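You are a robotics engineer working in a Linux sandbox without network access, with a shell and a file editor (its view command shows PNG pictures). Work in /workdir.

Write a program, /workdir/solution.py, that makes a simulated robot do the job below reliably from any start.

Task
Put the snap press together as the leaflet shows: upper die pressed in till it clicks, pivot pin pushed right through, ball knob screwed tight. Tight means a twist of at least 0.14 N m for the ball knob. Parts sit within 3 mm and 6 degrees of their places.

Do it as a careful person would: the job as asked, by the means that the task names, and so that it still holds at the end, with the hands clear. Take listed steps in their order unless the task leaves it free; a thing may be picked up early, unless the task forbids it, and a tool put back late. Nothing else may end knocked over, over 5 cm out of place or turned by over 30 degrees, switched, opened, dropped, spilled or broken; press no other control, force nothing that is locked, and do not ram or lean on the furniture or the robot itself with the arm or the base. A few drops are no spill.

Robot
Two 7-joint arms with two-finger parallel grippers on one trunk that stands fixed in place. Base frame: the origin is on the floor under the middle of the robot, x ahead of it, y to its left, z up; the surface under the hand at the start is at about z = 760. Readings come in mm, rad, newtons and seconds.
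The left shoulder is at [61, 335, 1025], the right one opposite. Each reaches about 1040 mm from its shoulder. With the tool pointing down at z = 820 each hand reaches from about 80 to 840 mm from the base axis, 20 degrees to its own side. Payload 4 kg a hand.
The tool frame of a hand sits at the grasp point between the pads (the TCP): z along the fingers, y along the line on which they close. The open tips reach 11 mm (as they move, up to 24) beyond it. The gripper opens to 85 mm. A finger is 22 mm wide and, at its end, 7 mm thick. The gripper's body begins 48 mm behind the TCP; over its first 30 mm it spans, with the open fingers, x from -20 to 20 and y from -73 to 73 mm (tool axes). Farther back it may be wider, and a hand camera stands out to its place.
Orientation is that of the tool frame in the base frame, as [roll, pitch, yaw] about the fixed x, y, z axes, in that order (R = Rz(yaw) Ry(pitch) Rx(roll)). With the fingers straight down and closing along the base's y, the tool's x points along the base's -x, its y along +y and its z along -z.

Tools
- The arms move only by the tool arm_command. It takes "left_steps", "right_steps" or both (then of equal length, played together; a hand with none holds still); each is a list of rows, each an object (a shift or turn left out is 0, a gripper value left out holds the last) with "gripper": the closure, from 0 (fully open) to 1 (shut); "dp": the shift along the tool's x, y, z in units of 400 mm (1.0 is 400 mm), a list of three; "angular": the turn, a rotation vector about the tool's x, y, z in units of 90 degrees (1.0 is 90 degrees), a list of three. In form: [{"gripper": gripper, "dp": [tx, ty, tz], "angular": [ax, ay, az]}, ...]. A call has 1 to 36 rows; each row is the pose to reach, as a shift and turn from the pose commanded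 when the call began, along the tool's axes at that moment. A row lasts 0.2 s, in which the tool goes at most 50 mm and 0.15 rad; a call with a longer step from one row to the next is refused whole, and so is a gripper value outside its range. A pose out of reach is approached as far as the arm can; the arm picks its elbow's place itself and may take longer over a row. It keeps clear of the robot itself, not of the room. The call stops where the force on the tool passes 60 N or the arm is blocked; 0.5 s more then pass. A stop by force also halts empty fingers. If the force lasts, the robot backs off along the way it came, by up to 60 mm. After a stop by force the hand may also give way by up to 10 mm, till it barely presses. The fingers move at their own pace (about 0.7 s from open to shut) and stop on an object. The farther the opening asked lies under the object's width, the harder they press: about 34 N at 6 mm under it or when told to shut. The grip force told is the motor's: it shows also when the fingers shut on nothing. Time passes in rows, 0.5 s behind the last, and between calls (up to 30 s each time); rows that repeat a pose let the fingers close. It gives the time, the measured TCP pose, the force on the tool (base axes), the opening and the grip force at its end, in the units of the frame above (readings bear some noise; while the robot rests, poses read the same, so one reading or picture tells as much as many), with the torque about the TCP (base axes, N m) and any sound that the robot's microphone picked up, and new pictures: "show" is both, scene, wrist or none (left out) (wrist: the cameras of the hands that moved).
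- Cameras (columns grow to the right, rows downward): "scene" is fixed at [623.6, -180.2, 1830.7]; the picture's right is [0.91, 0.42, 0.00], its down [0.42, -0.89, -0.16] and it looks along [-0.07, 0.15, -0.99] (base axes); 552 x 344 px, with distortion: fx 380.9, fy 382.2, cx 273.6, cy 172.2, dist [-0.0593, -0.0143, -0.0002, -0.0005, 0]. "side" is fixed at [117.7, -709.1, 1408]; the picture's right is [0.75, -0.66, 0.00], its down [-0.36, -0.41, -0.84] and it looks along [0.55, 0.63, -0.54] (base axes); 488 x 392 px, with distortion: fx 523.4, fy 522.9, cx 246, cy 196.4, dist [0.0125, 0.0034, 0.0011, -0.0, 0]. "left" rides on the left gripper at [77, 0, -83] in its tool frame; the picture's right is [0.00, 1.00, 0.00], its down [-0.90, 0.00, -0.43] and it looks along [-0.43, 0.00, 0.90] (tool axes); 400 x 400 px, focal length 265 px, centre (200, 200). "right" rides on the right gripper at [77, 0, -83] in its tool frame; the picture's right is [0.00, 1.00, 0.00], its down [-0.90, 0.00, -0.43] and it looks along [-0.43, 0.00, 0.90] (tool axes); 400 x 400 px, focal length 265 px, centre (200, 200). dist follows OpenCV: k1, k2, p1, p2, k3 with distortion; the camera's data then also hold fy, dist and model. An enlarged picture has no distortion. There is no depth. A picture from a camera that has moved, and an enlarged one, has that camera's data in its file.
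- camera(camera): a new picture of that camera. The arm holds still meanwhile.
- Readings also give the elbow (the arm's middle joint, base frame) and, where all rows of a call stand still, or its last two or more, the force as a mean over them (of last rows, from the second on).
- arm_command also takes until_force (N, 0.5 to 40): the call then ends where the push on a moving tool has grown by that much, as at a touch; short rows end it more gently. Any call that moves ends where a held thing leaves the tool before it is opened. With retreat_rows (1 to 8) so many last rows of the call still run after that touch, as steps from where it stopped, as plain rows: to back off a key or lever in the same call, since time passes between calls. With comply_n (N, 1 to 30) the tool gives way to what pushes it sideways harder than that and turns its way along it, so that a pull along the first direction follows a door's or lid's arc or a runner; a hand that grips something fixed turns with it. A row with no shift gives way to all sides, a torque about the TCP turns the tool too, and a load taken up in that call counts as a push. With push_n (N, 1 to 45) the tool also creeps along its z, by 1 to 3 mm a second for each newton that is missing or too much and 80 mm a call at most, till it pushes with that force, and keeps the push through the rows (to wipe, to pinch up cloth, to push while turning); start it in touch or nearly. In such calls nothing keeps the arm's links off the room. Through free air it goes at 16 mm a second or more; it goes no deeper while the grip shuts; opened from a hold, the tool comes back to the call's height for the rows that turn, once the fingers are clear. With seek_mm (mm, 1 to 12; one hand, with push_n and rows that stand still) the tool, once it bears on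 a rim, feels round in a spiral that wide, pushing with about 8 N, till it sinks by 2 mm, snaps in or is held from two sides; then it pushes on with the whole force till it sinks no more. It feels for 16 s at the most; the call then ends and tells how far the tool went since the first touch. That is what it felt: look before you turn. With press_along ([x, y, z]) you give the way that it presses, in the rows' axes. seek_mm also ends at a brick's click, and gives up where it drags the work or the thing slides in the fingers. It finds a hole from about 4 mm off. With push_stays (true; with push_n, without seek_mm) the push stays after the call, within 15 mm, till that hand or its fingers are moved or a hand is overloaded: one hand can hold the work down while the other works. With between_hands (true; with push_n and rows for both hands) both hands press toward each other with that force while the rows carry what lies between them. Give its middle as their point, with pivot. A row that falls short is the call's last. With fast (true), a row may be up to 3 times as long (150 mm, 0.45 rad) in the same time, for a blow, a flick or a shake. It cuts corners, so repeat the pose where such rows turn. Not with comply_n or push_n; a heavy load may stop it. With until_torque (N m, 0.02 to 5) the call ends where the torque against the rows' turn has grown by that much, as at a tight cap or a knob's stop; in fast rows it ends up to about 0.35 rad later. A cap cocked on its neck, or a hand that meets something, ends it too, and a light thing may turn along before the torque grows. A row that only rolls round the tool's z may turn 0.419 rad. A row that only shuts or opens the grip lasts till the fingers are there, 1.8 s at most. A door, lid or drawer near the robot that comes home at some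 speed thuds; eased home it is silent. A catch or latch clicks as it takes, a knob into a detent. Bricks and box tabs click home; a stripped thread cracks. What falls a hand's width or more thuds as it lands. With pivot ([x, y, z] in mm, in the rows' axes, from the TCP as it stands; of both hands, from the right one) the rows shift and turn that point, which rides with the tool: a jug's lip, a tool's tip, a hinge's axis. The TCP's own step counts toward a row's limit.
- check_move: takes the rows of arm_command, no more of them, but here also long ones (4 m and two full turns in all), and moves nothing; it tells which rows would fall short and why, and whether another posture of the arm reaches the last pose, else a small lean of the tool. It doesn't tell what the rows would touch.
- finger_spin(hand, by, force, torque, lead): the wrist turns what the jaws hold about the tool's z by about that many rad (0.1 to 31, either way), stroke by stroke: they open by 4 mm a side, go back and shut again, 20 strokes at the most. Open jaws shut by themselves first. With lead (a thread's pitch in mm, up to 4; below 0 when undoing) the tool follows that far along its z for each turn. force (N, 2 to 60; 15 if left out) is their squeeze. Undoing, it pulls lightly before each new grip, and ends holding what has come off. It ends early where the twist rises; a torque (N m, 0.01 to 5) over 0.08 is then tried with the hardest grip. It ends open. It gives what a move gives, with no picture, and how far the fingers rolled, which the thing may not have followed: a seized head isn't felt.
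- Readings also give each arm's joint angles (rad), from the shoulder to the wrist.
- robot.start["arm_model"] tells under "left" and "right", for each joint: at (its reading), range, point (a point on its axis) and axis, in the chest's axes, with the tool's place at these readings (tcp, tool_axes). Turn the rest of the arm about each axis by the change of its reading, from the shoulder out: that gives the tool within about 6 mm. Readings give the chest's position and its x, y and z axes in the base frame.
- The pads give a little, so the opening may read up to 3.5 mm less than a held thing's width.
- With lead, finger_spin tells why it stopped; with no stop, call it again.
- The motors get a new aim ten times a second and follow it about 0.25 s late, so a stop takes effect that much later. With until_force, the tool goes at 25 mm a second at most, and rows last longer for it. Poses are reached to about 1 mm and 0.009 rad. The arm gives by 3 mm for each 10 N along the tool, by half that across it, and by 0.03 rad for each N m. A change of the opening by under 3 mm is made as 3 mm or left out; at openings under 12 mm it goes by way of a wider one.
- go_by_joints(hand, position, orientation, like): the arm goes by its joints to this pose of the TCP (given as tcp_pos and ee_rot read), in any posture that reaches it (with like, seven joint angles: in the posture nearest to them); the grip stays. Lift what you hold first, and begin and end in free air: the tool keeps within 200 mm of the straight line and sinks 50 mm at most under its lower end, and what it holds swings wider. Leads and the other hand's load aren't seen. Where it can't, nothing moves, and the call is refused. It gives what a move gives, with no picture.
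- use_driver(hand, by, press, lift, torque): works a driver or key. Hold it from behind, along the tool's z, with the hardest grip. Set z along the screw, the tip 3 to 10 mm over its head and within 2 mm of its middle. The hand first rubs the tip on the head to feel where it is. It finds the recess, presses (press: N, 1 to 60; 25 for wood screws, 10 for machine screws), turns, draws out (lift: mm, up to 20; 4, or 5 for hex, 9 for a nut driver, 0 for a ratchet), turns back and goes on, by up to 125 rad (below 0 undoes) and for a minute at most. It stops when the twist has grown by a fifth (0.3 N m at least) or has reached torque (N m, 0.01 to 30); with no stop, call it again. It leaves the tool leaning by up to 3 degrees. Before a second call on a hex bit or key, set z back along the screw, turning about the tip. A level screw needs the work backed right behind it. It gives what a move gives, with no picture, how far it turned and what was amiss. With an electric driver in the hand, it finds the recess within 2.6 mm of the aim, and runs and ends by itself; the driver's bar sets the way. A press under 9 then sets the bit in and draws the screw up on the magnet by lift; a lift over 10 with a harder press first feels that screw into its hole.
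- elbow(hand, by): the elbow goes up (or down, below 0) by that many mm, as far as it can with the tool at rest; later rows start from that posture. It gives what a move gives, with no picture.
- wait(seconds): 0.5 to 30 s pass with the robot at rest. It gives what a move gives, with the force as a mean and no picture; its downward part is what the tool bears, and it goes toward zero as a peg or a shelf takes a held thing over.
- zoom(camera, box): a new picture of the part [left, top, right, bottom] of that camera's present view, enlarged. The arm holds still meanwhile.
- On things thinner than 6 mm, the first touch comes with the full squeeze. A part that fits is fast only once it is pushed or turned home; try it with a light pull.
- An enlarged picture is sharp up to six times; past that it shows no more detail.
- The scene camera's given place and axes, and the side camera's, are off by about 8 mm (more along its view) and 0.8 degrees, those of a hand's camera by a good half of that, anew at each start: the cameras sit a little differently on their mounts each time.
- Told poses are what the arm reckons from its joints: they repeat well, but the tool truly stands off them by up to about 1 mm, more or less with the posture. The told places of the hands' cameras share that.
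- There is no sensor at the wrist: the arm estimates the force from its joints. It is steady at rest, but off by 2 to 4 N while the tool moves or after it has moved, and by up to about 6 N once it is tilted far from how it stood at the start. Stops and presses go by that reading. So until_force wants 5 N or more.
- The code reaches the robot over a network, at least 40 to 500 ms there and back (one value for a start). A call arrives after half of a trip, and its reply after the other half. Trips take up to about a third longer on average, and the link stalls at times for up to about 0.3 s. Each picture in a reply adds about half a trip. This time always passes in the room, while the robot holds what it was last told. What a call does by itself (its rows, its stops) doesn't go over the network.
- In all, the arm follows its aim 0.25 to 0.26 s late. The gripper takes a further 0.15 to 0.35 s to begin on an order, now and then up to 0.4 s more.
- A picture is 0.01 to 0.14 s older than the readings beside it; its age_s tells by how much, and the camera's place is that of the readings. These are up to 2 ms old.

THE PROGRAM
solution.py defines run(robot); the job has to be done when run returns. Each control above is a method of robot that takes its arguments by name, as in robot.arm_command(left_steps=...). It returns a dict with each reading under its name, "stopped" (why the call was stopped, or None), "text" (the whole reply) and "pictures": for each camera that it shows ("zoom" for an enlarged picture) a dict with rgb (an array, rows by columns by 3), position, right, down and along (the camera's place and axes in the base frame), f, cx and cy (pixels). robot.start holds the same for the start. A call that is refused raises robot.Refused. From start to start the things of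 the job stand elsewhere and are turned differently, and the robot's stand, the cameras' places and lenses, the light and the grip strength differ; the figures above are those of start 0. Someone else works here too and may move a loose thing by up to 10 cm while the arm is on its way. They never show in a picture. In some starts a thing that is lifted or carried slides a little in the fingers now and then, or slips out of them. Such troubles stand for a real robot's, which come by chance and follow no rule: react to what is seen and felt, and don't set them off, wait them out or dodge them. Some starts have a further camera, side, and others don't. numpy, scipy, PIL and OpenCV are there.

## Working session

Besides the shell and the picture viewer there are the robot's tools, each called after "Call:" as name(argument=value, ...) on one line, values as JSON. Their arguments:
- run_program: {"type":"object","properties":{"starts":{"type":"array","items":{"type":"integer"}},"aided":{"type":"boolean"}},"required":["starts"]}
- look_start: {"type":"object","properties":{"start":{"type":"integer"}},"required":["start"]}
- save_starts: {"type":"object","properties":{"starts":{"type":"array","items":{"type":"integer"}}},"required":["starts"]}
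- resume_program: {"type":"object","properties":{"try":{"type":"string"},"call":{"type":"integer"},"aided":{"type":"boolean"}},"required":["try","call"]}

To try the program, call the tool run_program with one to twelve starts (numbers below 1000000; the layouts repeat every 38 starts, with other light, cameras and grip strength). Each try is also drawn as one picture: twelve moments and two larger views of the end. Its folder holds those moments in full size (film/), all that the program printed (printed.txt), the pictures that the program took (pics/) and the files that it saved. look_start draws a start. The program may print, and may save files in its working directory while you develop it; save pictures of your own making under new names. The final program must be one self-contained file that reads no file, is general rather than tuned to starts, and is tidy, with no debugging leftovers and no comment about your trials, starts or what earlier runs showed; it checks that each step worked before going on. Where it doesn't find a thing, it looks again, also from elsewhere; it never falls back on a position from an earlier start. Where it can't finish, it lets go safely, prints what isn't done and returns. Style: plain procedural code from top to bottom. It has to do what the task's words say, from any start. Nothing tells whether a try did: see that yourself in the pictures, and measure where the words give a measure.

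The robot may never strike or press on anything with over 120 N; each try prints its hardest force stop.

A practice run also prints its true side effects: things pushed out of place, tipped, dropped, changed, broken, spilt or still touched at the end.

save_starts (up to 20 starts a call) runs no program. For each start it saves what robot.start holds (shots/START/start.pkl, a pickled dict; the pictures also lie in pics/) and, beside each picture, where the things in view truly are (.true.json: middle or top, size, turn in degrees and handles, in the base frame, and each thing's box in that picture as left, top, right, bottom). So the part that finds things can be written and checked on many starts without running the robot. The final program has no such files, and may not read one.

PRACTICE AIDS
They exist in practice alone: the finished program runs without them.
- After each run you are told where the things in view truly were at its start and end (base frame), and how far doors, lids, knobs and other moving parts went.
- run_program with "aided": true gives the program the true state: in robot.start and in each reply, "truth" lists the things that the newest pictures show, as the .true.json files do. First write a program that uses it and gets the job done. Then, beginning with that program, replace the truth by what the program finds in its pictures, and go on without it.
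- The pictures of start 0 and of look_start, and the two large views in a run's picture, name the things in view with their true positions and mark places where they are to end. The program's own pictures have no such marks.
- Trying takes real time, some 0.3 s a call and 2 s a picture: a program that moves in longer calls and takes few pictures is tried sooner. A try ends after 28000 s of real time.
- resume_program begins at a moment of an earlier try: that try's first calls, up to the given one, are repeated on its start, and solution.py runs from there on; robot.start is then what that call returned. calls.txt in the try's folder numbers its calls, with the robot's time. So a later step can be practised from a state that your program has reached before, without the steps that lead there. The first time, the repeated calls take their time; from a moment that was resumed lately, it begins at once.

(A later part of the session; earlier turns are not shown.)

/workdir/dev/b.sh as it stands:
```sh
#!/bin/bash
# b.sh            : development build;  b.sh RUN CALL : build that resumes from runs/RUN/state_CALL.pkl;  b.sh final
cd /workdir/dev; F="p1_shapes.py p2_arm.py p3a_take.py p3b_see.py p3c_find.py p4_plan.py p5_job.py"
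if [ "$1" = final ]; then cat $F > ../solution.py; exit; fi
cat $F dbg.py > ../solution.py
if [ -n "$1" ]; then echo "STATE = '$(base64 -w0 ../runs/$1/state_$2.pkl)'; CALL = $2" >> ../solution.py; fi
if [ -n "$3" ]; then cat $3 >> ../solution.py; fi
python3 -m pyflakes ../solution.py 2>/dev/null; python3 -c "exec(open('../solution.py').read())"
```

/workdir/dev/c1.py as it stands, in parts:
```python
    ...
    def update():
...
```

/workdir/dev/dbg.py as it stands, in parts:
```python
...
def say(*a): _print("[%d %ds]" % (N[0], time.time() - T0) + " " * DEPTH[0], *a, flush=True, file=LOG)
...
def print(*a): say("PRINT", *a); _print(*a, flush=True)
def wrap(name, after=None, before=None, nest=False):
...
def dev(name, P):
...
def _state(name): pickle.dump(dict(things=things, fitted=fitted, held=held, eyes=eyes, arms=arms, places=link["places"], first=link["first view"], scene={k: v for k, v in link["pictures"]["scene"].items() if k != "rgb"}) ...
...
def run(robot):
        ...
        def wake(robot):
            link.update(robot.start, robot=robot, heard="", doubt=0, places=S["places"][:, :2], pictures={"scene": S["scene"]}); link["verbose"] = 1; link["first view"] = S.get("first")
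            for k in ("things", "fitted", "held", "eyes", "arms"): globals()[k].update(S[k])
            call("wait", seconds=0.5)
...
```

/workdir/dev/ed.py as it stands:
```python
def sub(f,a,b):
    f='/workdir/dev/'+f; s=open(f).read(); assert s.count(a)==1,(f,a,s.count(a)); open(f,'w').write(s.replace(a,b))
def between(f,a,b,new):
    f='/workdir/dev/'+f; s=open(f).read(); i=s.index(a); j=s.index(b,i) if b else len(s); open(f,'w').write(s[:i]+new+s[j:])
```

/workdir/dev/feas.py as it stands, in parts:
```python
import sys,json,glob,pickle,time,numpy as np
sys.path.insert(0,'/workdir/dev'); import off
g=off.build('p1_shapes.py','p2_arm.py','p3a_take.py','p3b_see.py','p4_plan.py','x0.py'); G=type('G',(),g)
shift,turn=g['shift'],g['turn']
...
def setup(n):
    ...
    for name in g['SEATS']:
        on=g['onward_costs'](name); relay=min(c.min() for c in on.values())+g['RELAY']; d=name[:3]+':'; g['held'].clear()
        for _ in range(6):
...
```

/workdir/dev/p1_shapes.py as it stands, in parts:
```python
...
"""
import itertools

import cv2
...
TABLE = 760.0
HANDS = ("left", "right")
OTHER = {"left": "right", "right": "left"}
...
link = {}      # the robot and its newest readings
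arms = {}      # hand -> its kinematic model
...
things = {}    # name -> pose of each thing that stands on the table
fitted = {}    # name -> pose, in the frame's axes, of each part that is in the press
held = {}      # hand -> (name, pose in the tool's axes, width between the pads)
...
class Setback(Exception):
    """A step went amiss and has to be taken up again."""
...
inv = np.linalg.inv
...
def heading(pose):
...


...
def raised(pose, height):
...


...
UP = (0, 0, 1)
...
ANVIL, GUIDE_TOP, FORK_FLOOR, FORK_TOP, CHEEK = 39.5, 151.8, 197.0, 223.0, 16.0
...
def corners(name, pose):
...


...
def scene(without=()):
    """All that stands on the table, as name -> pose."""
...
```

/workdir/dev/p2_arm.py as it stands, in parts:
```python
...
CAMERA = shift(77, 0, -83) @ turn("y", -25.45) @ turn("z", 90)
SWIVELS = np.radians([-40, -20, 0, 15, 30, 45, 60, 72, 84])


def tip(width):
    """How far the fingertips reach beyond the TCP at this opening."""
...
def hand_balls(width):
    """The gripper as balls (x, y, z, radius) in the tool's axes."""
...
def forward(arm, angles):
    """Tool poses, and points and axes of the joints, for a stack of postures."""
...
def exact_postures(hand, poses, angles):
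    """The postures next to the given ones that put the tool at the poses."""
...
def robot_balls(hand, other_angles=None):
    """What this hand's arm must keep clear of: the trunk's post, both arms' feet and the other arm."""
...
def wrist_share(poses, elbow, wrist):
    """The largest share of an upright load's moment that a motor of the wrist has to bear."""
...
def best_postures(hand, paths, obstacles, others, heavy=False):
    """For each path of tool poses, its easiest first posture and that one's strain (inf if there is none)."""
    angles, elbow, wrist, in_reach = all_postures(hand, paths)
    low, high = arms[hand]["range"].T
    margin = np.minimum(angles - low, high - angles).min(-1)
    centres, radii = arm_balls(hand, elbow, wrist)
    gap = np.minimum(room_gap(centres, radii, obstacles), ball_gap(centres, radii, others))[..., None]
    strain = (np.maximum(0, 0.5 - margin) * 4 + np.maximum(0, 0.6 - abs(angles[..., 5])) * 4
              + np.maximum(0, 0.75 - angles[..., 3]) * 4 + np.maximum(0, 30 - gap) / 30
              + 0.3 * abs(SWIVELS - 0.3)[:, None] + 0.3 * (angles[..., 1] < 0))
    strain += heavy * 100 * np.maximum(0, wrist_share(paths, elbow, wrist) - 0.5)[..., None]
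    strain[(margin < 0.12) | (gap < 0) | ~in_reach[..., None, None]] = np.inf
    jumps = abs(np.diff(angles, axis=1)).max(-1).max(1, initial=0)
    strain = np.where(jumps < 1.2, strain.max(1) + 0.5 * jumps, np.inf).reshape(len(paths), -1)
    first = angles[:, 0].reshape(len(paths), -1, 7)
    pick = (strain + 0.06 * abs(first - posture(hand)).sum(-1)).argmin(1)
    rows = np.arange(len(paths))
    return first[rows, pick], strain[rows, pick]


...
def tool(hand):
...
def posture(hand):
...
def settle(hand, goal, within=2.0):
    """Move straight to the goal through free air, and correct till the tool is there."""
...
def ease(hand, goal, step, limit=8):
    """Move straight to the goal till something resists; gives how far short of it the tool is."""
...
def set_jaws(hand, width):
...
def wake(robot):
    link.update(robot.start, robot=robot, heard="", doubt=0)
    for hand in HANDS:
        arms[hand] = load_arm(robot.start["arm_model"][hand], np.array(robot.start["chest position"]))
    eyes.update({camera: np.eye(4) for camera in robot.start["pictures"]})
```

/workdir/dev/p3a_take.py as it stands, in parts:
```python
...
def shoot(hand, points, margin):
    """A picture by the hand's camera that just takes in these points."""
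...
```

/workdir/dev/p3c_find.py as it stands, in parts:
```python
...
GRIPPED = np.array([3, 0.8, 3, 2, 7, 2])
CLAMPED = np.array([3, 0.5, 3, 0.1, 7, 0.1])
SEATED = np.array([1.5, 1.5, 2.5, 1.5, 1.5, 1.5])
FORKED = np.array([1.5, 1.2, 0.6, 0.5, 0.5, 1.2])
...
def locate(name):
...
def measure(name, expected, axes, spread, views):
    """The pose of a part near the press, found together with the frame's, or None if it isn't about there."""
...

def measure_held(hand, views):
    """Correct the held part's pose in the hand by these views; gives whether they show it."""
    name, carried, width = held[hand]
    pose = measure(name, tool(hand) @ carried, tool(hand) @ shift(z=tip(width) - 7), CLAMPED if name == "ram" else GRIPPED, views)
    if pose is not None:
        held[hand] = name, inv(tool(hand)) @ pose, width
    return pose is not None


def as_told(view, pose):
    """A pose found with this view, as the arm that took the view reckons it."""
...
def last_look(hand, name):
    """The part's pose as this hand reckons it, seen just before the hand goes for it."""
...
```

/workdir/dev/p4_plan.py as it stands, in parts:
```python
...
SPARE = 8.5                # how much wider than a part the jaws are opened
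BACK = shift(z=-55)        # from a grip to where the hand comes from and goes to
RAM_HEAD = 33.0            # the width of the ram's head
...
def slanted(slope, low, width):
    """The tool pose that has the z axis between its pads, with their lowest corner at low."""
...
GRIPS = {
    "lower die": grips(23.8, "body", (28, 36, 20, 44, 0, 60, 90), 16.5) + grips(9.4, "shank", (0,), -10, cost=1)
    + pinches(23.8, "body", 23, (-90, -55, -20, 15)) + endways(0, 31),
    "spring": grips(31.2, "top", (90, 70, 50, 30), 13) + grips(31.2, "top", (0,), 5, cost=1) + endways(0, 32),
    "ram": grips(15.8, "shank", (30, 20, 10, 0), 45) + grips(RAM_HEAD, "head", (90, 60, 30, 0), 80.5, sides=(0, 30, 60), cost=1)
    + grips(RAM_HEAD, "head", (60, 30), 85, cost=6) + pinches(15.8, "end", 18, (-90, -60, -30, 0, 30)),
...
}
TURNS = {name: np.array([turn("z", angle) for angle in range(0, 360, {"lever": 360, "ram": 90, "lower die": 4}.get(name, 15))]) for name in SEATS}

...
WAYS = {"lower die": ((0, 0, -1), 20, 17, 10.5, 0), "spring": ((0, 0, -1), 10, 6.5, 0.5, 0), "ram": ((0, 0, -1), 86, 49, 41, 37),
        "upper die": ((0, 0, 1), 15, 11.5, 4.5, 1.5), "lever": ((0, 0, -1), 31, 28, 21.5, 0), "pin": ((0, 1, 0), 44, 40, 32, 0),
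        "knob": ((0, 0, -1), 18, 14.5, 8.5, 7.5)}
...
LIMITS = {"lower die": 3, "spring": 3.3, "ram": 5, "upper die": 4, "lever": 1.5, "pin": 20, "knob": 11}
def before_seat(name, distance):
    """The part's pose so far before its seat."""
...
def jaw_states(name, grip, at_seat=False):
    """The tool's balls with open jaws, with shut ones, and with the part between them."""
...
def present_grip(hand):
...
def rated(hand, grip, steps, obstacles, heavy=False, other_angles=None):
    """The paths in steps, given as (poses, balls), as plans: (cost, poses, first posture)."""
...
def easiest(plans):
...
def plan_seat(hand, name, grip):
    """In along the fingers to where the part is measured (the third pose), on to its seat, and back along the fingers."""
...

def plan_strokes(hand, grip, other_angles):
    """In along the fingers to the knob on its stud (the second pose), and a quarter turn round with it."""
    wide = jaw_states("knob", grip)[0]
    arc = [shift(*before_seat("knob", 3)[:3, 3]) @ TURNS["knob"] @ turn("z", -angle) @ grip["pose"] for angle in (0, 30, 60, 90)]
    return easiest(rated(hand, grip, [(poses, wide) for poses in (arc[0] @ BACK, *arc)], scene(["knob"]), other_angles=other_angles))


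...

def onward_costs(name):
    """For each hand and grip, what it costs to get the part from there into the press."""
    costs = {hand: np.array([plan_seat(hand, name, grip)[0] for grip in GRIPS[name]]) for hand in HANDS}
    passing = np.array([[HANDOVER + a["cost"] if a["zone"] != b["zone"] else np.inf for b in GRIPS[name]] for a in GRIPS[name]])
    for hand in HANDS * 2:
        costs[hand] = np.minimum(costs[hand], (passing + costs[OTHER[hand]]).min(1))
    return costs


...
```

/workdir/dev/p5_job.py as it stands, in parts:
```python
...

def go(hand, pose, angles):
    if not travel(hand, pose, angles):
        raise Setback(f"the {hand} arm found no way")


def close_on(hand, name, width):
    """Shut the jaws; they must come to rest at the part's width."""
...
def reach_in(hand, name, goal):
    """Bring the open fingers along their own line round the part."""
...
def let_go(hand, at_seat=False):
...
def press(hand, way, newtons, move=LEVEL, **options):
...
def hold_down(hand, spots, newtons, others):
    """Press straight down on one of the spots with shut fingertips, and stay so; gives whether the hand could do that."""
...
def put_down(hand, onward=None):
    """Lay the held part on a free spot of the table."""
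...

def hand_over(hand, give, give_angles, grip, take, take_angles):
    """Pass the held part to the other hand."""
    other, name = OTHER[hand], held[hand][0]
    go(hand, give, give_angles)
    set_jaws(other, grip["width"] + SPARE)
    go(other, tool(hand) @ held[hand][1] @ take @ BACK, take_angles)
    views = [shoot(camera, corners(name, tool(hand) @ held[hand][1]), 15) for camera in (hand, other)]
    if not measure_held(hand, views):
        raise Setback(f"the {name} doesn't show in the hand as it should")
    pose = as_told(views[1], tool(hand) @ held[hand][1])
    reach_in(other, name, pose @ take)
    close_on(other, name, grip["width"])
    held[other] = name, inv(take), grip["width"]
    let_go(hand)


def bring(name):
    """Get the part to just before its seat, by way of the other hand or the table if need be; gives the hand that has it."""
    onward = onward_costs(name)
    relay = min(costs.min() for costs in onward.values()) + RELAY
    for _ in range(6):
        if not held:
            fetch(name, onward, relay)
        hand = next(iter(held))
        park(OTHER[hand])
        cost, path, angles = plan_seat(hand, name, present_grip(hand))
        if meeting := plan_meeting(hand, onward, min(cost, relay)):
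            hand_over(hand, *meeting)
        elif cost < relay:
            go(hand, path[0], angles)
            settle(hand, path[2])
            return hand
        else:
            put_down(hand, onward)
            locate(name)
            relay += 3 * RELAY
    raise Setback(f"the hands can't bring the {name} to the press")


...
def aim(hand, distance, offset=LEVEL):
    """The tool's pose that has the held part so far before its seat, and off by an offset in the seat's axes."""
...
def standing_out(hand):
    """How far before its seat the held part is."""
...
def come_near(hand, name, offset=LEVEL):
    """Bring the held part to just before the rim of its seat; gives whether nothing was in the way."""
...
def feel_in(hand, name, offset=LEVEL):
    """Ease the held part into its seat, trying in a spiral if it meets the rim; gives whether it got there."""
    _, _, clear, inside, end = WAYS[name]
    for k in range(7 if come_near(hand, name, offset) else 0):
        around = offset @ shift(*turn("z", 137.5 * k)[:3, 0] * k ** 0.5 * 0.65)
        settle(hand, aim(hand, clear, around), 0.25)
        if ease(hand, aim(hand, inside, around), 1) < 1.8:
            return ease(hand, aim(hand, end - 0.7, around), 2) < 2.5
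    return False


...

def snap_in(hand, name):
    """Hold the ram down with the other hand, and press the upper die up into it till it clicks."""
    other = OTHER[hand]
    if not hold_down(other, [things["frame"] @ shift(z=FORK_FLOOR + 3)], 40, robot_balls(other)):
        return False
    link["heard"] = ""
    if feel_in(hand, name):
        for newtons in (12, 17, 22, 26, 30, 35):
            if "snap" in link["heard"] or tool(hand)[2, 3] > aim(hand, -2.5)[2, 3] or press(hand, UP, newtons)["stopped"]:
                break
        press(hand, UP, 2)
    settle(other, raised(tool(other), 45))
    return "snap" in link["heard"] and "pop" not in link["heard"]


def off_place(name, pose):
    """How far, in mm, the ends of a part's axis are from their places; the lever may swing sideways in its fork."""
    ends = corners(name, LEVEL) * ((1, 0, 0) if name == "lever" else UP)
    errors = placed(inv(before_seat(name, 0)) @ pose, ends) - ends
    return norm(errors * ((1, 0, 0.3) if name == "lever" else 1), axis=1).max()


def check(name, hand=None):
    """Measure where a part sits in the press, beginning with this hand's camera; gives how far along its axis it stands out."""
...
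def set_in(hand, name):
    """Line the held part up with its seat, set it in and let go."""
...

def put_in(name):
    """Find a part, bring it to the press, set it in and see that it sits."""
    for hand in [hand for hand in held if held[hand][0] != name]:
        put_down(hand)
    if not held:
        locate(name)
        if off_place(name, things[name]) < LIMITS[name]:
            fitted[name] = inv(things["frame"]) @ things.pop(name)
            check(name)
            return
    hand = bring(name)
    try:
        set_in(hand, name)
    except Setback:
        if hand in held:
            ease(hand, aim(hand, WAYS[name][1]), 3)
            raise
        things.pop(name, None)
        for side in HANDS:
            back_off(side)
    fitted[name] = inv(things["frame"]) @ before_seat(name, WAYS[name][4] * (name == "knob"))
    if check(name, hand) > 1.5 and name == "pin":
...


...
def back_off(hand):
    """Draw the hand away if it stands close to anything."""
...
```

```bash
cd /workdir/dev; cat > /tmp/e.py <<'E'
import sys; sys.path.insert(0,'/workdir/dev')
from ed import *
sub('p4_plan.py','''TURNS = {name''','''# No grip: the upper die stands loose on the edges of level fingers, with the hand's camera above them.
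LEDGE = {"pose": slanted(0, -22, 8) @ turn("z", FLIP) @ shift(z=5), "width": 8, "cost": 0}
TURNS = {name''')
sub('p4_plan.py','''def plan_strokes(''','''def plan_ledge(hand):
    """With level fingers from beside the press (the first pose) in under the ram, and up."""
    under, seated = (before_seat("upper die", distance) @ TURNS["upper die"] @ LEDGE["pose"] for distance in (7.5, 0))
    steps = [(poses, hand_balls(LEDGE["width"])) for poses in (under @ shift(z=-85), under @ shift(z=-40), under, seated)]
    return easiest(rated(hand, LEDGE, steps, scene(), heavy=True))


def plan_perch(other_angles, hand, name, grip):
    """Down with the part over the other hand's level fingers (the third pose), onto them, and back along the fingers."""
    wide, _, loaded = jaw_states(name, grip)
    at = forward(arms[OTHER[hand]], other_angles)[0][0] @ inv(LEDGE["pose"]) @ TURNS[name] @ grip["pose"]
    steps = [(raised(at, height), loaded) for height in (70, 50, 30)] + [(at, wide), (at @ BACK, wide)]
    return easiest(rated(hand, grip, steps, scene([name]), other_angles=other_angles))


def plan_lift(hand, grip):
    """In along the fingers to the head of the seated ram (the second pose), and a little up with it."""
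    wide, shut, _ = jaw_states("ram", grip)
    at = before_seat("ram", 0) @ TURNS["ram"] @ grip["pose"]
    steps = [(at @ BACK, wide), (at, np.r_[wide, shut]), (raised(at, 8), shut)]
    return easiest(rated(hand, grip, steps, scene(["ram"]), other_angles=posture(OTHER[hand])))


def plan_strokes(''')
E
python3 /tmp/e.py; python3 - <<'E'
import sys; sys.path.insert(0,'/workdir/dev')
s=open('/workdir/dev/p4_plan.py').read(); open('/workdir/dev/p4_plan.py','w').write(s.replace('turn("z", FLIP)','turn("z", 0)'))
from feas import *
np.set_printoptions(precision=2,suppress=True)
print(g['LEDGE']['pose'])
E
```

```text
[[ -0.    -0.     1.   -12.48]
 [  0.    -1.     0.     0.  ]
 [  1.     0.     0.   -11.  ]
 [  0.     0.     0.     1.  ]]
```

```bash
cd /workdir/dev; cat > /tmp/e.py <<'E'
import sys; sys.path.insert(0,'/workdir/dev')
from ed import *
sub('p4_plan.py',' @ turn("z", 0) @ shift(z=5)',' @ shift(z=5)')
sub('p4_plan.py','''def onward_costs(name):
    """For each hand and grip, what it costs to get the part from there into the press."""
    costs = {hand: np.array([plan_seat(hand, name, grip)[0] for grip in GRIPS[name]]) for hand in HANDS}
''','''def onward_costs(name, plan_end):
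    """For each hand and grip, what it costs to get the part from there to where plan_end takes it."""
    costs = {hand: np.array([plan_end(hand, name, grip)[0] for grip in GRIPS[name]]) for hand in HANDS}
''')
sub('p4_plan.py','''def plan_perch(other_angles, hand, name, grip):
    """Down with the part over the other hand's level fingers (the third pose), onto them, and back along the fingers."""
    wide, _, loaded = jaw_states(name, grip)
    at = forward(arms[OTHER[hand]], other_angles)[0][0] @ inv(LEDGE["pose"]) @ TURNS[name] @ grip["pose"]
    steps = [(raised(at, height), loaded) for height in (70, 50, 30)] + [(at, wide), (at @ BACK, wide)]
    return easiest(rated(hand, grip, steps, scene([name]), other_angles=other_angles))
''','''def plan_perch(low, low_angles, hand, name, grip):
    """Down with the part to over the low hand's level fingers (the third pose), onto them, and back along the fingers."""
    if hand == low or grip["width"] > 10:
        return np.inf, None, None
    wide, _, loaded = jaw_states(name, grip)
    at = forward(arms[low], low_angles)[0][0] @ inv(LEDGE["pose"]) @ TURNS[name] @ grip["pose"]
    steps = [(raised(at, height), loaded) for height in (60, 45, 30)] + [(at, wide), (at @ BACK, wide)]
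    return easiest(rated(hand, grip, steps, scene([name]), other_angles=low_angles))
''')
sub('p1_shapes.py','import itertools\n','import functools\nimport itertools\n')
sub('p2_arm.py','heard="", doubt=0)','heard="", doubt=0, stiff=0)')
sub('dbg.py','heard="", doubt=0,','heard="", doubt=0, stiff=0,')
sub('p5_job.py','''def bring(name):
    """Get the part to just before its seat, by way of the other hand or the table if need be; gives the hand that has it."""
    onward = onward_costs(name)
''','''def bring(name, plan_end=plan_seat):
    """Get the part to just before its seat, by way of the other hand or the table if need be; gives the hand that has it."""
    onward = onward_costs(name, plan_end)
''')
sub('p5_job.py','cost, path, angles = plan_seat(hand, name, present_grip(hand))','cost, path, angles = plan_end(hand, name, present_grip(hand))')
sub('p3c_find.py','''def measure_held(hand, views):
    """Correct the held part's pose in the hand by these views; gives whether they show it."""
    name, carried, width = held[hand]
    pose = measure(name, tool(hand) @ carried, tool(hand) @ shift(z=tip(width) - 7), CLAMPED if name == "ram" else GRIPPED, views)
''','''def measure_held(hand, views, loose=False):
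    """Correct the held part's pose in the hand by these views; gives whether they show it."""
    name, carried, width = held[hand]
    spread = PERCHED if loose else CLAMPED if name == "ram" else GRIPPED
    pose = measure(name, tool(hand) @ carried, tool(hand) @ shift(z=tip(width) - 7), spread, views)
''')
sub('p3c_find.py','''SEATED = ''','''PERCHED = np.array([0.4, 2, 2, 0.1, 0.1, 0.1])
SEATED = ''')
sub('p5_job.py','''    views = [shoot(camera, corners(name, tool(hand) @ held[hand][1]), 15) for camera in (hand, other)]
    if not measure_held(hand, views):
        raise Setback(f"the {name} doesn't show in the hand as it should")
    pose = as_told(views[1], tool(hand) @ held[hand][1])
    reach_in(other, name, pose @ take)
''','''    reach_in(other, name, see_held(hand) @ take)
''')
sub('p5_job.py','''def hand_over(hand,''','''def see_held(hand, loose=False):
    """Measure the held part with both hands' cameras as they stand; gives its pose as the other hand reckons it."""
    name, carried, _ = held[hand]
    views = [shoot(camera, corners(name, tool(hand) @ carried), 15) for camera in (hand, OTHER[hand])]
    if not measure_held(hand, views, loose):
        raise Setback(f"the {name} doesn't show in the hand as it should")
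    return as_told(views[1], tool(hand) @ held[hand][1])


def hand_over(hand,''')
sub('p5_job.py','''        around = offset @ shift(*turn("z", 137.5 * k)[:3, 0] * k ** 0.5 * 0.65)
''','''        around = offset @ SPIRAL[k]
''')
sub('p5_job.py','''    for k in range(7 if come_near(hand, name, offset) else 0):
        around = offset @ SPIRAL[k]
''','''    for around in offset @ SPIRAL if come_near(hand, name, offset) else ():
''')
sub('p5_job.py','''

def go(hand''','''SPIRAL = np.array([shift(*turn("z", 137.5 * k)[:3, 0] * k ** 0.5 * 0.65) for k in range(7)])


def go(hand''')
between('p5_job.py','def snap_in','def off_place','''def hold_ram(hand):
    return hold_down(hand, [things["frame"] @ shift(z=FORK_FLOOR + 3)], 40, robot_balls(hand))


def press_die(hand):
    """Press the upper die up harder and harder till it clicks or gives way in the fingers; gives whether it clicked."""
    for newtons in (12, 17, 22, 26, 30, 35):
        if "snap" in link["heard"] or standing_out(hand) < -2.5 or press(hand, UP, newtons)["stopped"]:
            break
    press(hand, UP, 2)
    clicked = "snap" in link["heard"] and "pop" not in link["heard"]
    link["stiff"] += not clicked
    return clicked


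def snap_in(hand, name):
    """Hold the ram down with the other hand, and press the upper die into it."""
    if not hold_ram(OTHER[hand]):
        return False
    link["heard"] = ""
    clicked = feel_in(hand, name) and press_die(hand)
    settle(OTHER[hand], raised(tool(OTHER[hand]), 45))
    if not clicked and link["stiff"] > 1:
        raise Setback("the upper die doesn't click")
    return clicked


def perch_die(low, pose, angles):
    """Stand the upper die on the low hand's level fingers, at this pose beside the press."""
    name = "upper die"
    top = bring(name, functools.partial(plan_perch, low, exact_postures(low, pose, angles)[0]))
    set_jaws(low, LEDGE["width"])
    go(low, pose, angles)
    settle(low, pose, 0.5)
    seen, perch = see_held(top), tool(low) @ inv(LEDGE["pose"])
    goal = perch @ turn("z", heading(inv(perch) @ seen)) @ inv(seen) @ tool(top)
    settle(top, raised(goal, 5), 0.5)
    ease(top, goal, 1, 6)
    let_go(top)
    held[low] = name, inv(LEDGE["pose"]), LEDGE["width"]


def slip_under_ram(low):
    """Lift the ram a little with the other hand, bring the perched die under it, and lower it onto the die's stem."""
    top = OTHER[low]
    see_held(low, loose=True)
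    cost, path, angles = easiest(plan_lift(top, grip) for grip in GRIPS["ram"] if grip["zone"] == "head")
    if np.isinf(cost):
        raise Setback("no hand can lift the ram")
    set_jaws(top, RAM_HEAD + SPARE)
    go(top, path[0], angles)
    grasp = shift(*(last_look(top, "ram") - scene()["ram"])[:2, 3]) @ path[1]
    reach_in(top, "ram", grasp)
    close_on(top, "ram", RAM_HEAD)
    ease(top, raised(grasp, 8), 1, 12)
    settle(low, aim(low, 7.5) @ shift(z=-30), 0.5)
    ease(low, aim(low, 7.5), 3)
    on_stem = False
    for around in SPIRAL if measure_held(low, [shoot(low, corners("upper die", before_seat("upper die", 0)), 30)], loose=True) else ():
        settle(low, aim(low, 4.5, around), 0.3)
        if on_stem := ease(top, grasp, 1) < 2:
            break
        ease(top, raised(grasp, 8), 1, 12)
    set_jaws(top, RAM_HEAD + SPARE)
    settle(top, tool(top) @ BACK)
    return on_stem


def snap_from_below():
    """Push the upper die in from beneath, for a snap that is stiffer than the pads' hold; gives the hand, or None if none gets there."""
    cost, path, angles, low = easiest((*plan_ledge(hand), hand) for hand in HANDS)
    if np.isinf(cost):
        return None
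    top = OTHER[low]
    perch_die(low, path[0], angles)
    try:
        link["heard"], clicked = "", False
        if slip_under_ram(low) and hold_ram(top):
            ease(low, aim(low, WAYS["upper die"][4]), 1)
            clicked = press_die(low) or press_die(low)
            settle(top, raised(tool(top), 45))
            settle(low, aim(low, 6), 1)
    finally:
        things["upper die"] = tool(low) @ held[low][1]
        held[low] = *held[low][:2], 22
        let_go(low)
    if not clicked:
        raise Setback("the upper die doesn't click")
    del things["upper die"]
    return low


''')
between('p5_job.py','def put_in','    fitted[name] = inv(things["frame"]) @ before_seat(name, WAYS','''def fit_part(name):
    """Bring the part to the press and set it in; gives the hand that did it."""
    hand = bring(name)
    try:
        set_in(hand, name)
    except Setback:
        if hand in held:
            ease(hand, aim(hand, WAYS[name][1]), 3)
            raise
        things.pop(name, None)
        for side in HANDS:
            back_off(side)
    return hand


def put_in(name):
    """Find a part, put it into the press and see that it sits."""
    stiff = name == "upper die" and link["stiff"] > 1
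    for hand in [hand for hand in held if held[hand][0] != name or stiff]:
        put_down(hand)
    if not held:
        locate(name)
        if off_place(name, things[name]) < LIMITS[name]:
            fitted[name] = inv(things["frame"]) @ things.pop(name)
            check(name)
            return
    hand = stiff and snap_from_below() or fit_part(name)
''')
sub('feas.py',"g['onward_costs'](name)","g['onward_costs'](name,g['plan_seat'])")
E
python3 /tmp/e.py; ./b.sh; cat > /tmp/f.py <<'E'
import sys,functools; sys.path.insert(0,'/workdir/dev')
from feas import *
for n in map(int,sys.argv[1:]):
    if not setup(n): continue
    for name in ('lower die','spring','ram'): g['things'].pop(name,None); g['fitted'][name]=g['SEATS'][name]
    g['link'].update(left_opening=85,right_opening=85)
    P=[(*g['plan_ledge'](h),h) for h in ('left','right')]; c,path,q,low=g['easiest'](P); top=g['OTHER'][low]
    s='%d ledge %s'%(n,[round(p[0],1) for p in P])
    if np.isfinite(c):
        q=g['exact_postures'](low,path[0],q)[0]
        on=g['onward_costs']('upper die',functools.partial(g['plan_perch'],low,q)); s+=' perch %.1f'%on[top].min()
        pl=g['plan_fetch']('upper die',g['things']['upper die'],on,on[top].min()+16); s+=' fetch %s %s %.1f'%(pl[0][1],pl[0][2]['zone'],pl[0][0]) if pl else ' NOFETCH'
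        keep=g['link'][low+'_joint angles']; g['link'][low+'_joint angles']=q; g['link'][low+'_opening']=8
        s+=' lift %.1f'%min(g['plan_lift'](top,k)[0] for k in g['GRIPS']['ram'] if k['zone']=='head')
        g['link'][low+'_joint angles']=g['exact_postures'](low,path[2],q[None])[0]
        s+=' hold %.1f'%g['plan_touch'](top,[g['things']['frame']@shift(z=200)],g['robot_balls'](top),True)[0]
        g['link'][low+'_joint angles']=keep
    print(s,flush=True)
E
(python3 /tmp/f.py 0 1 2 3 4 5 6 7 8 9 > /tmp/f1.txt 2>&1 & python3 /tmp/f.py 10 11 12 13 14 15 16 17 18 19 > /tmp/f2.txt 2>&1; wait); cat /tmp/f1.txt /tmp/f2.txt | sed 's/np.float64//g'
```

```text
0 ledge [(inf), (9.4)] perch inf NOFETCH lift 1.5 hold 0.7
1 ledge [(22.3), (2.8)] perch 0.1 fetch left stem 0.1 lift 1.5 hold 0.8
2 ledge [(39.7), (22.4)] perch 0.1 fetch left stem 0.1 lift 1.5 hold 0.7
3 ledge [(13.5), (25.0)] perch 0.2 fetch left stem 16.3 lift 1.5 hold 0.7
4 ledge [(13.3), (27.6)] perch 0.1 fetch left stem 16.2 lift 1.5 hold 0.7
5 ledge [(inf), (38.4)] perch 4.4 fetch left stem 4.6 lift 1.5 hold 0.7
6 ledge [(inf), (20.7)] perch inf NOFETCH lift 1.5 hold 0.7
7 ledge [(11.1), (26.7)] perch 0.1 fetch right stem 2.5 lift 1.5 hold 0.7
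8 ledge [(24.5), (32.4)] perch 0.3 fetch right stem 1.7 lift 1.5 hold 0.7
9 ledge [(15.9), (18.9)] perch inf NOFETCH lift 1.5 hold 0.7
10 ledge [(38.6), (26.2)] perch 1.8 fetch left stem 2.1 lift 1.5 hold 0.7
12 ledge [(26.6), (21.0)] perch 1.0 fetch left stem 1.3 lift 1.5 hold 0.7
13 ledge [(19.1), (26.3)] perch 0.3 fetch right stem 0.5 lift 1.5 hold 0.7
14 ledge [(6.9), (25.3)] perch 0.1 fetch right stem 0.2 lift 1.5 hold 0.8
15 ledge [(25.4), (18.6)] perch 0.1 fetch left stem 0.2 lift 1.5 hold 0.7
16 ledge [(22.2), (20.6)] perch 2.7 fetch left stem 2.9 lift 1.5 hold 0.7
17 ledge [(10.5), (26.8)] perch 0.1 fetch right stem 0.5 lift 1.5 hold 0.7
18 ledge [(17.2), (43.3)] perch 0.1 fetch right stem 0.3 lift 1.5 hold 0.8
19 ledge [(22.6), (50.4)] perch 0.1 fetch right stem 0.5 lift 1.5 hold 0.8
```

```bash
cd /workdir/dev; cat > /tmp/f.py <<'E'
import sys,functools; sys.path.insert(0,'/workdir/dev')
from feas import *
np.set_printoptions(precision=2,suppress=True)
g['SWIVELS']=np.radians(np.arange(-120,121,6))
for n in map(int,sys.argv[1:]):
    if not setup(n): continue
    for name in ('lower die','spring','ram'): g['things'].pop(name,None); g['fitted'][name]=g['SEATS'][name]
    g['link'].update(left_opening=85,right_opening=85)
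    s='%2d'%n
    for slope in (0,4,15):
      for h in ('left','right'):
        P=g['before_seat']('upper die',0)@np.array([turn('z',a) for a in range(0,360,6)])@g['slanted'](slope,-22 if slope<10 else -9,8)
        balls=g['hand_balls'](8); ok=g['room_gap'](g['placed'](P,balls[:,:3]),balls[:,3],g['scene']())>0.5; P=P[ok]
        ang,el,wr,inr=g['all_postures'](h,P); lo,hi=g['arms'][h]['range'].T
        margin=np.minimum(ang-lo,hi-ang).min(-1).max(-1); c,r=g['arm_balls'](h,el,wr)
        gap=np.minimum(g['room_gap'](c,r,g['scene']()),g['ball_gap'](c,r,g['robot_balls'](h)))
        sh=g['wrist_share'](P,el,wr); sh[(margin<0.12)|(gap<0)|~inr[:,None]]=9
        i,j=np.unravel_index(sh.argmin(),sh.shape); s+=' %s%.2f@%d'%(h[0],sh.min(),np.degrees(g['SWIVELS'][j]))
      s+=' |'
    print(s,flush=True)
E
python3 /tmp/f.py $(seq 0 19)
```

```text
Traceback (most recent call last):
  File "/tmp/f.py", line 18, in <module>
    i,j=np.unravel_index(sh.argmin(),sh.shape); s+=' %s%.2f@%d'%(h[0],sh.min(),np.degrees(g['SWIVELS'][j]))
                         ~~~~~~~~~^^
ValueError: attempt to get argmin of an empty sequence
```

```bash
cd /workdir/dev; sed -i 's/-22 if slope<10 else -9,8)/-22 if slope<10 else -9,8 if slope<10 else 22)/; s/balls=g\[.hand_balls.\](8)/balls=g["hand_balls"](8 if slope<10 else 22)/' /tmp/f.py; python3 /tmp/f.py $(seq 0 19)
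```

```text
 0 l0.69@-42 r0.06@102 | l0.69@-42 r0.12@96 | l0.81@-42 r0.20@78 |
 1 l0.22@96 r0.21@102 | l0.20@96 r0.11@96 | l0.07@78 r0.38@90 |
 2 l0.69@-42 r0.21@102 | l0.69@-36 r0.06@96 | l0.67@-18 r0.16@78 |
 3 l0.11@102 r0.69@18 | l0.15@96 r0.69@24 | l0.16@78 r0.64@-29 |
 4 l0.20@108 r0.68@-54 | l0.17@96 r0.65@-54 | l0.16@78 r0.62@-48 |
 5 l0.15@108 r0.19@102 | l0.24@96 r0.07@96 | l0.35@72 r0.23@78 |
 6 l0.26@108 r0.24@102 | l0.21@102 r0.18@96 | l0.10@78 r0.39@72 |
 7 l0.19@102 r0.22@102 | l0.17@96 r0.13@96 | l0.12@78 r0.19@78 |
 8 l0.20@102 r0.69@-42 | l0.14@96 r0.68@-36 | l0.14@78 r0.59@-42 |
 9 l0.20@108 r0.23@108 | l0.26@96 r0.19@102 | l0.40@66 r0.09@78 |
10 l0.70@36 r0.19@102 | l0.69@-24 r0.07@96 | l0.59@-42 r0.17@78 |
12 l0.53@102 r0.25@102 | l0.36@102 r0.14@96 | l0.16@78 r0.17@78 |
13 l0.22@108 r0.65@-66 | l0.26@102 r0.65@-59 | l0.16@78 r0.54@-59 |
14 l0.35@102 r0.20@96 | l0.36@102 r0.17@96 | l0.64@54 r0.03@78 |
15 l0.61@102 r0.27@102 | l0.44@102 r0.14@96 | l0.16@78 r0.52@102 |
16 l0.59@102 r0.17@102 | l0.57@108 r0.18@96 | l0.61@-54 r0.11@78 |
17 l0.08@108 r0.15@102 | l0.20@96 r0.20@96 | l0.10@78 r0.11@78 |
18 l0.07@102 r0.71@-24 | l0.20@96 r0.69@-18 | l0.10@78 r0.67@-12 |
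19 l0.18@96 r0.69@-29 | l0.20@96 r0.69@-18 | l0.04@78 r0.68@-12 |
```

```bash
cd /workdir/dev; cat > /tmp/e.py <<'E'
import sys; sys.path.insert(0,'/workdir/dev')
from ed import *
sub('p2_arm.py','''SWIVELS = np.radians([-40, -20, 0, 15, 30, 45, 60, 72, 84])
''','''SWIVELS = np.radians([-40, -20, 0, 15, 30, 45, 60, 72, 84, 92, 98, 104])    # of the elbow, outward from upright
''')
sub('p2_arm.py','''    strain += heavy * 100 * np.maximum(0, wrist_share(paths, elbow, wrist) - 0.5)[..., None]
''','''    if heavy:
        strain += 100 * np.maximum(0, wrist_share(paths, elbow, wrist) - 0.5)[..., None]
    else:
        strain[..., SWIVELS > np.pi / 2, :] = np.inf
''')
between('p4_plan.py','def plan_ledge','def plan_perch','''def plan_ledge():
    """With level fingers from beside the press (the first pose) in under the ram, and up; as (cost, path, posture, hand).

    The other hand must be able to stand the upper die on them there.
    """
    name, plans = "upper die", []
    under, seated = (before_seat(name, distance) @ TURNS[name] @ LEDGE["pose"] for distance in (7.5, 0))
    steps = [(poses, hand_balls(LEDGE["width"])) for poses in (under @ shift(z=-80), under @ shift(z=-40), under, seated)]
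    for hand in HANDS:
        for cost, path, angles in rated(hand, LEDGE, steps, scene([name]), heavy=True):
            if cost < 20:
                cost += min(plan_perch(hand, angles, OTHER[hand], name, grip)[0] for grip in GRIPS[name])
            plans.append((cost if cost < 20 else np.inf, path, angles, hand))
    return easiest(plans)


''')
sub('p5_job.py','easiest((*plan_ledge(hand), hand) for hand in HANDS)','plan_ledge()')
E
python3 /tmp/e.py; ./b.sh; cat > /tmp/f.py <<'E'
import sys,functools; sys.path.insert(0,'/workdir/dev')
from feas import *
for n in map(int,sys.argv[1:]):
    if not setup(n): continue
    for name in ('lower die','spring','ram'): g['things'].pop(name,None); g['fitted'][name]=g['SEATS'][name]
    g['link'].update(left_opening=85,right_opening=85); t=time.time()
    c,path,q,low=g['plan_ledge'](); top=g['OTHER'][low]
    s='%d ledge %s %.1f %.0fs'%(n,low,c,time.time()-t)
    if np.isfinite(c):
        q=g['exact_postures'](low,path[0],q)[0]; s+=' elbow z %d'%(g['forward'](g['arms'][low],q)[1][0,3,2]-760)
        on=g['onward_costs']('upper die',functools.partial(g['plan_perch'],low,q)); s+=' perch %.1f'%on[top].min()
        pl=g['plan_fetch']('upper die',g['things']['upper die'],on,on[top].min()+16); s+=' fetch %s %s %.1f'%(pl[0][1],pl[0][2]['zone'],pl[0][0]) if pl else ' NOFETCH'
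        s+=' way %s'%(g['find_way'](low,g['posture'](low),q,g['scene'](['upper die'])) is not None)
        keep=g['link'][low+'_joint angles']; g['link'][low+'_joint angles']=q; g['link'][low+'_opening']=8
        s+=' lift %.1f'%min(g['plan_lift'](top,k)[0] for k in g['GRIPS']['ram'] if k['zone']=='head')
        g['link'][low+'_joint angles']=g['exact_postures'](low,path[2],q[None])[0]
        s+=' hold %.1f'%g['plan_touch'](top,[g['things']['frame']@shift(z=200)],g['robot_balls'](top),True)[0]
        g['link'][low+'_joint angles']=keep
    print(s,flush=True)
E
(python3 /tmp/f.py 0 1 2 3 4 5 6 7 8 9 > /tmp/f1.txt 2>&1 & python3 /tmp/f.py 10 11 12 13 14 15 16 17 18 19 > /tmp/f2.txt 2>&1; wait); cat /tmp/f1.txt /tmp/f2.txt | sed 's/np.float64//g'
```

```text
0 ledge left inf 0s
1 ledge right 2.9 0s elbow z 134 perch 0.1 fetch left stem 0.1 way True lift 1.5 hold 0.8
2 ledge right 16.6 0s elbow z 59 perch 0.1 fetch left stem 0.1 way True lift 1.5 hold 0.7
3 ledge left 6.6 0s elbow z 56 perch 0.2 fetch left stem 16.3 way True lift 1.5 hold 0.7
4 ledge left 4.4 0s elbow z 132 perch 0.1 fetch left stem 16.1 way True lift 1.5 hold 0.7
5 ledge left 6.1 0s elbow z 72 perch 0.4 fetch right stem 0.9 way True lift 1.5 hold 0.7
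6 ledge left inf 0s
7 ledge left 3.8 0s elbow z 104 perch 0.1 fetch right stem 2.5 way True lift 1.5 hold 0.7
8 ledge left 4.6 0s elbow z 99 perch 0.5 fetch right stem 2.0 way True lift 1.5 hold 0.7
9 ledge right 4.6 0s elbow z 104 perch 0.7 fetch left stem 1.0 way True lift 1.5 hold 0.7
10 ledge right 5.5 0s elbow z 101 perch 1.7 fetch left stem 1.9 way True lift 1.5 hold 0.7
12 ledge left inf 0s
13 ledge left 4.3 0s elbow z 104 perch 0.3 fetch right stem 0.5 way True lift 1.5 hold 0.7
14 ledge left 4.3 0s elbow z 103 perch 0.1 fetch right stem 0.2 way True lift 1.5 hold 0.8
15 ledge right 12.0 0s elbow z 73 perch 0.1 fetch left stem 0.2 way True lift 1.5 hold 0.7
16 ledge right 6.2 0s elbow z 128 perch 2.5 fetch left stem 2.7 way True lift 1.5 hold 0.7
17 ledge left 3.2 0s elbow z 114 perch 0.1 fetch right stem 0.5 way True lift 1.5 hold 0.7
18 ledge left 4.9 0s elbow z 125 perch 0.1 fetch right stem 0.3 way True lift 1.5 hold 0.8
19 ledge left 4.5 0s elbow z 82 perch 0.1 fetch right stem 0.5 way True lift 1.5 hold 0.8
```

```bash
cd /workdir/dev; cat > /tmp/f2.py <<'E'
import sys,functools; sys.path.insert(0,'/workdir/dev')
from feas import *
np.set_printoptions(precision=1,suppress=True,linewidth=200)
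for n in map(int,sys.argv[1:]):
    setup(n)
    for name in ('lower die','spring','ram'): g['things'].pop(name,None); g['fitted'][name]=g['SEATS'][name]
    g['link'].update(left_opening=85,right_opening=85); name='upper die'; L=g['LEDGE']
    print(n,'frame',g['things']['frame'][:2,3],'%.0f'%g['heading'](g['things']['frame']))
    under, seated = (g['before_seat'](name, d) @ g['TURNS'][name] @ L["pose"] for d in (7.5, 0)); B=g['hand_balls'](8)
    for h in ('left','right'):
        R=[np.array([p[0] for p in g['rated'](h,L,[(P,B) for P in steps],g['scene']([name]),heavy=hv)]) for steps,hv in (((under,seated),True),((under@shift(z=-80),under@shift(z=-40),under,seated),True))]
        full=g['rated'](h,L,[(P,B) for P in (under@shift(z=-80),under@shift(z=-40),under,seated)],g['scene']([name]),heavy=True)
        for k in np.flatnonzero(R[0]<30):
            print('  ',h,'dir %.0f'%np.degrees(np.arctan2(under[k,1,2],under[k,0,2])),'seat %.1f full %.1f'%(R[0][k],R[1][k]),'perch %.1f'%min(g['plan_perch'](h,full[k][2],g['OTHER'][h],name,gr)[0] for gr in g['GRIPS'][name]),full[k][2])
E
python3 /tmp/f2.py 0 6 12 2 15
```

```text
0 frame [ 651.6 -190.3] 126
   right dir 51 seat 5.6 full 5.6 perch inf [-1.3  2.1 -1.4  1.9  0.6  0.2  1.5]
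   right dir 66 seat 2.7 full 9.4 perch inf [-1.1  1.8 -1.3  1.6 -0.1  0.7  2.1]
6 frame [ 584. -155.] -178
   left dir -73 seat 5.3 full inf perch inf [0. 0. 0. 0. 0. 0. 0.]
   left dir -58 seat 9.4 full inf perch inf [0. 0. 0. 0. 0. 0. 0.]
   right dir -73 seat 23.6 full inf perch inf [0. 0. 0. 0. 0. 0. 0.]
   right dir -58 seat 25.3 full inf perch inf [0. 0. 0. 0. 0. 0. 0.]
   right dir 62 seat 5.1 full inf perch inf [0. 0. 0. 0. 0. 0. 0.]
   right dir 77 seat 6.0 full 20.3 perch inf [-1.1  1.8 -1.3  1.6 -0.   0.8  2. ]
   right dir 92 seat 23.0 full 25.5 perch inf [-0.7  1.5 -0.7  1.2 -0.6  1.4  2.3]
   right dir 107 seat 25.1 full 30.4 perch inf [-0.4  1.6 -0.5  0.6 -0.7  1.9  2.2]
12 frame [647.7 -12.1] 42
   left dir 42 seat 26.5 full 30.8 perch 0.1 [ 1.1  1.6 -0.3  0.5 -1.5 -1.9  1. ]
   left dir -48 seat 5.6 full inf perch inf [0. 0. 0. 0. 0. 0. 0.]
   left dir -33 seat 26.4 full 26.5 perch 0.1 [-0.1  1.5 -0.6  2.2  0.5 -1.7  0.8]
   right dir 42 seat 21.0 full 23.2 perch 0.3 [-0.8  2.1 -1.2  2.2  0.6 -0.8  1.6]
   right dir 57 seat 4.4 full inf perch inf [0. 0. 0. 0. 0. 0. 0.]
   right dir 72 seat 3.9 full inf perch inf [0. 0. 0. 0. 0. 0. 0.]
   right dir 87 seat 12.7 full 21.0 perch 1.0 [-0.6  1.6 -1.   1.2 -0.6  1.   2.3]
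   right dir -48 seat 29.4 full inf perch inf [0. 0. 0. 0. 0. 0. 0.]
   right dir -33 seat 26.8 full 32.7 perch 0.1 [ 1.3  1.4  0.3  1.1  1.2  1.5 -2.5]
   right dir 12 seat 27.8 full 36.3 perch 0.1 [1.4 1.5 0.6 2.1 2.3 1.3 2.5]
   right dir 27 seat 26.4 full 26.4 perch 0.1 [ 0.   1.5 -0.6  2.2  0.4 -1.9  0.8]
2 frame [605.8 -13.7] 107
   left dir 32 seat 26.7 full inf perch inf [0. 0. 0. 0. 0. 0. 0.]
   left dir 47 seat 26.2 full 39.3 perch 0.1 [ 1.2  1.7  0.3  0.3  1.   1.9 -2. ]
   right dir 107 seat 23.0 full 25.2 perch 0.4 [-0.1  1.6  0.   0.7 -1.3  1.9  2.3]
   right dir 32 seat 23.7 full inf perch inf [0. 0. 0. 0. 0. 0. 0.]
   right dir 47 seat 16.3 full 16.5 perch 0.1 [-0.9  2.1 -1.2  2.2  0.6 -0.6  1.6]
   right dir 62 seat 4.7 full inf perch inf [0. 0. 0. 0. 0. 0. 0.]
15 frame [630.4  63.3] -54
   left dir -39 seat 24.4 full 28.3 perch 0.3 [-0.9  2.  -1.1  2.3  0.7 -0.8  1.5]
   left dir -24 seat 24.7 full 37.3 perch 0.3 [-0.2  1.7 -0.7  2.3  0.6 -1.9  1.1]
   left dir 51 seat 24.1 full 25.3 perch 0.1 [ 1.1  1.6  0.   0.7  1.3  1.9 -2.3]
   right dir -24 seat 27.3 full 31.7 perch 0.1 [ 1.   1.5 -0.5  1.1 -1.2 -1.9  0.7]
   right dir 36 seat 27.0 full 27.1 perch 0.1 [ 0.   1.5 -0.6  2.2  0.4 -1.8  0.8]
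   right dir 51 seat 8.0 full 12.0 perch 0.1 [-0.6  2.  -1.3  2.1  0.6 -0.6  1.5]
```

```bash
cd /workdir/dev; cat > /tmp/e.py <<'E'
import sys; sys.path.insert(0,'/workdir/dev')
from ed import *
between('p4_plan.py','def plan_ledge','def plan_perch','''def plan_ledge():
    """With level fingers from beside the press (the first pose) in under the ram, and up; as (cost, path, posture, hand).

    The other hand must be able to stand the upper die on them there.
    """
    name, balls, plans = "upper die", hand_balls(LEDGE["width"]), []
    under, seated = (before_seat(name, distance) @ TURNS["lower die"] @ LEDGE["pose"] for distance in (7.5, 0))
    for hand, (up, aside, back) in itertools.product(HANDS, ((0, 0, 80), (25, 0, 70), (10, 65, 45), (10, -65, 45))):
        steps = [(poses, balls) for poses in (under @ shift(up, aside, -back), under @ shift(z=-40), under, seated)]
        cost, path, angles = easiest(rated(hand, LEDGE, steps, scene([name]), heavy=True))
        if np.isfinite(cost):
            cost += min(plan_perch(hand, angles, OTHER[hand], name, grip)[0] for grip in GRIPS[name])
        plans.append((cost, path, angles, hand))
    return easiest(plans)


''')
sub('p4_plan.py','if hand == low or grip["width"] > 10:','if hand == low:')
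sub('p2_arm.py','''        strain += 100 * np.maximum(0, wrist_share(paths, elbow, wrist) - 0.5)[..., None]
''','''        strain[:, -2:] += 100 * np.maximum(0, wrist_share(paths, elbow, wrist) - 0.5)[:, -2:, :, None]
''')
sub('p5_job.py','''    settle(low, aim(low, 7.5) @ shift(z=-30), 0.5)
''','''    settle(low, aim(low, 7.5) @ shift(z=-40), 0.5)
''')
E
python3 /tmp/e.py; ./b.sh; (python3 /tmp/f.py 0 1 2 3 4 5 6 7 8 9 > /tmp/f1.txt 2>&1 & python3 /tmp/f.py 10 11 12 13 14 15 16 17 18 19 > /tmp/f2.txt 2>&1; wait); cat /tmp/f1.txt /tmp/f2.txt | sed 's/np.float64//g'
```

```text
0 ledge right 4.6 1s elbow z 143 perch 1.9 fetch right stem 7.9 way True lift 1.5 hold 0.7
1 ledge right 2.5 3s elbow z 152 perch 0.1 fetch left stem 0.1 way True lift 1.5 hold 0.8
2 ledge right 2.9 2s elbow z 149 perch 0.3 fetch left stem 0.5 way True lift 1.5 hold 0.7
3 ledge left 2.8 3s elbow z 126 perch 0.1 fetch left stem 6.8 way True lift 1.5 hold 0.7
4 ledge left 2.9 3s elbow z 122 perch 0.1 fetch left stem 12.1 way True lift 1.5 hold 0.7
5 ledge left 3.6 2s elbow z 148 perch 0.3 fetch right stem 0.7 way True lift 1.5 hold 0.7
6 ledge left 2.9 2s elbow z 123 perch 0.1 fetch right stem 0.1 way True lift 1.5 hold 0.8
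7 ledge left 2.4 3s elbow z 156 perch 0.1 fetch right stem 2.5 way True lift 1.5 hold 0.7
8 ledge left 3.4 3s elbow z 127 perch 0.1 fetch right stem 1.7 way True lift 1.5 hold 0.7
9 ledge right 4.0 2s elbow z 132 perch 1.1 fetch left stem 1.3 way True lift 1.5 hold 0.7
10 ledge right 3.1 3s elbow z 129 perch 0.3 fetch left stem 0.5 way True lift 1.5 hold 0.7
12 ledge right 3.1 3s elbow z 129 perch 0.1 fetch left stem 0.5 way True lift 1.5 hold 0.7
13 ledge left 2.9 3s elbow z 114 perch 0.1 fetch right stem 0.5 way True lift 1.5 hold 0.7
14 ledge left 3.4 3s elbow z 89 perch 0.1 fetch right stem 0.2 way True lift 1.5 hold 0.8
15 ledge right 3.4 3s elbow z 91 perch 0.1 fetch left stem 0.2 way True lift 1.5 hold 0.7
16 ledge right 4.5 3s elbow z 146 perch 1.9 fetch right stem 9.7 way True lift 1.5 hold 0.7
17 ledge left 2.7 3s elbow z 135 perch 0.1 fetch right stem 0.5 way True lift 1.5 hold 0.7
18 ledge left 2.8 4s elbow z 128 perch 0.1 fetch right stem 0.3 way True lift 1.5 hold 0.8
19 ledge left 3.3 4s elbow z 134 perch 0.1 fetch right stem 0.5 way True lift 1.5 hold 0.8
```

```bash
cd /workdir/dev; cat >> dbg.py <<'E'
def _swivel(hand): return "elbow z %.0f q %s" % (link[hand + "_elbow"][2] - TABLE, posture(hand))
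wrap("plan_ledge", lambda r, m: say("plan_ledge %.1f" % r[0], r[3], r[2]))
wrap("perch_die", lambda r, m, low, *a: (say("perched", _swivel(low)), _state("perched")))
wrap("slip_under_ram", lambda r, m, low: (say("slip_under_ram", r, dev("upper die", tool(low) @ held[low][1]), _swivel(low)), _state("under")))
E
./b.sh 040_start85 283
```

```text
(no output)
```

Call:
resume_program(try="040_start85", call=283, aided=true)

```text
start 85: the program ran to its end; ended at 2726 s after 1024 calls; force stops 0; side effects: none; picture: runs/044_start85/film.png
truly, at the start (base frame, mm): snap press frame middle [655.0, 28.0, 872.0], turned 176.0 degrees; lower die middle [759.0, 187.0, 786.0], turned -102.0 degrees; return spring middle [647.0, 308.0, 776.0], turned 154.0 degrees; square ram middle [769.0, 231.0, 812.0], turned -102.0 degrees; press lever middle [503.0, -161.0, 785.0], turned -93.0 degrees; pivot pin middle [735.0, -211.0, 778.0], turned -126.0 degrees; upper die middle [567.0, 195.0, 772.0], turned -139.0 degrees; ball knob middle [750.0, 143.0, 804.0], turned -102.0 degrees; lever rest middle [502.0, -178.0, 768.0], turned -93.0 degrees
truly, at the end (base frame, mm): snap press frame middle [658.0, 22.0, 872.0], turned 180.0 degrees; lower die middle [687.0, 22.0, 801.0], turned -141.0 degrees; return spring middle [688.0, 22.0, 928.0], turned 104.0 degrees; square ram middle [688.0, 22.0, 910.0], turned -180.0 degrees; press lever middle [690.0, 21.0, 974.0], turned 180.0 degrees; pivot pin middle [603.0, 25.0, 968.0], turned 180.0 degrees; upper die middle [688.0, 22.0, 860.0], turned 93.0 degrees; ball knob middle [788.0, 21.0, 997.0], turned -127.0 degrees; interfacing sheet middle [662.0, -663.0, 760.0], its own corners [[808.0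, -889.0, 760.0], [905.0, -562.0, 760.0], [522.0, -445.0, 760.0], [425.0, -772.0, 761.0]], 100% lying open
lever: the lever isn't in its place
knob: the knob didn't go in
tightening: the fingers lost the knob
The press is put together.
```

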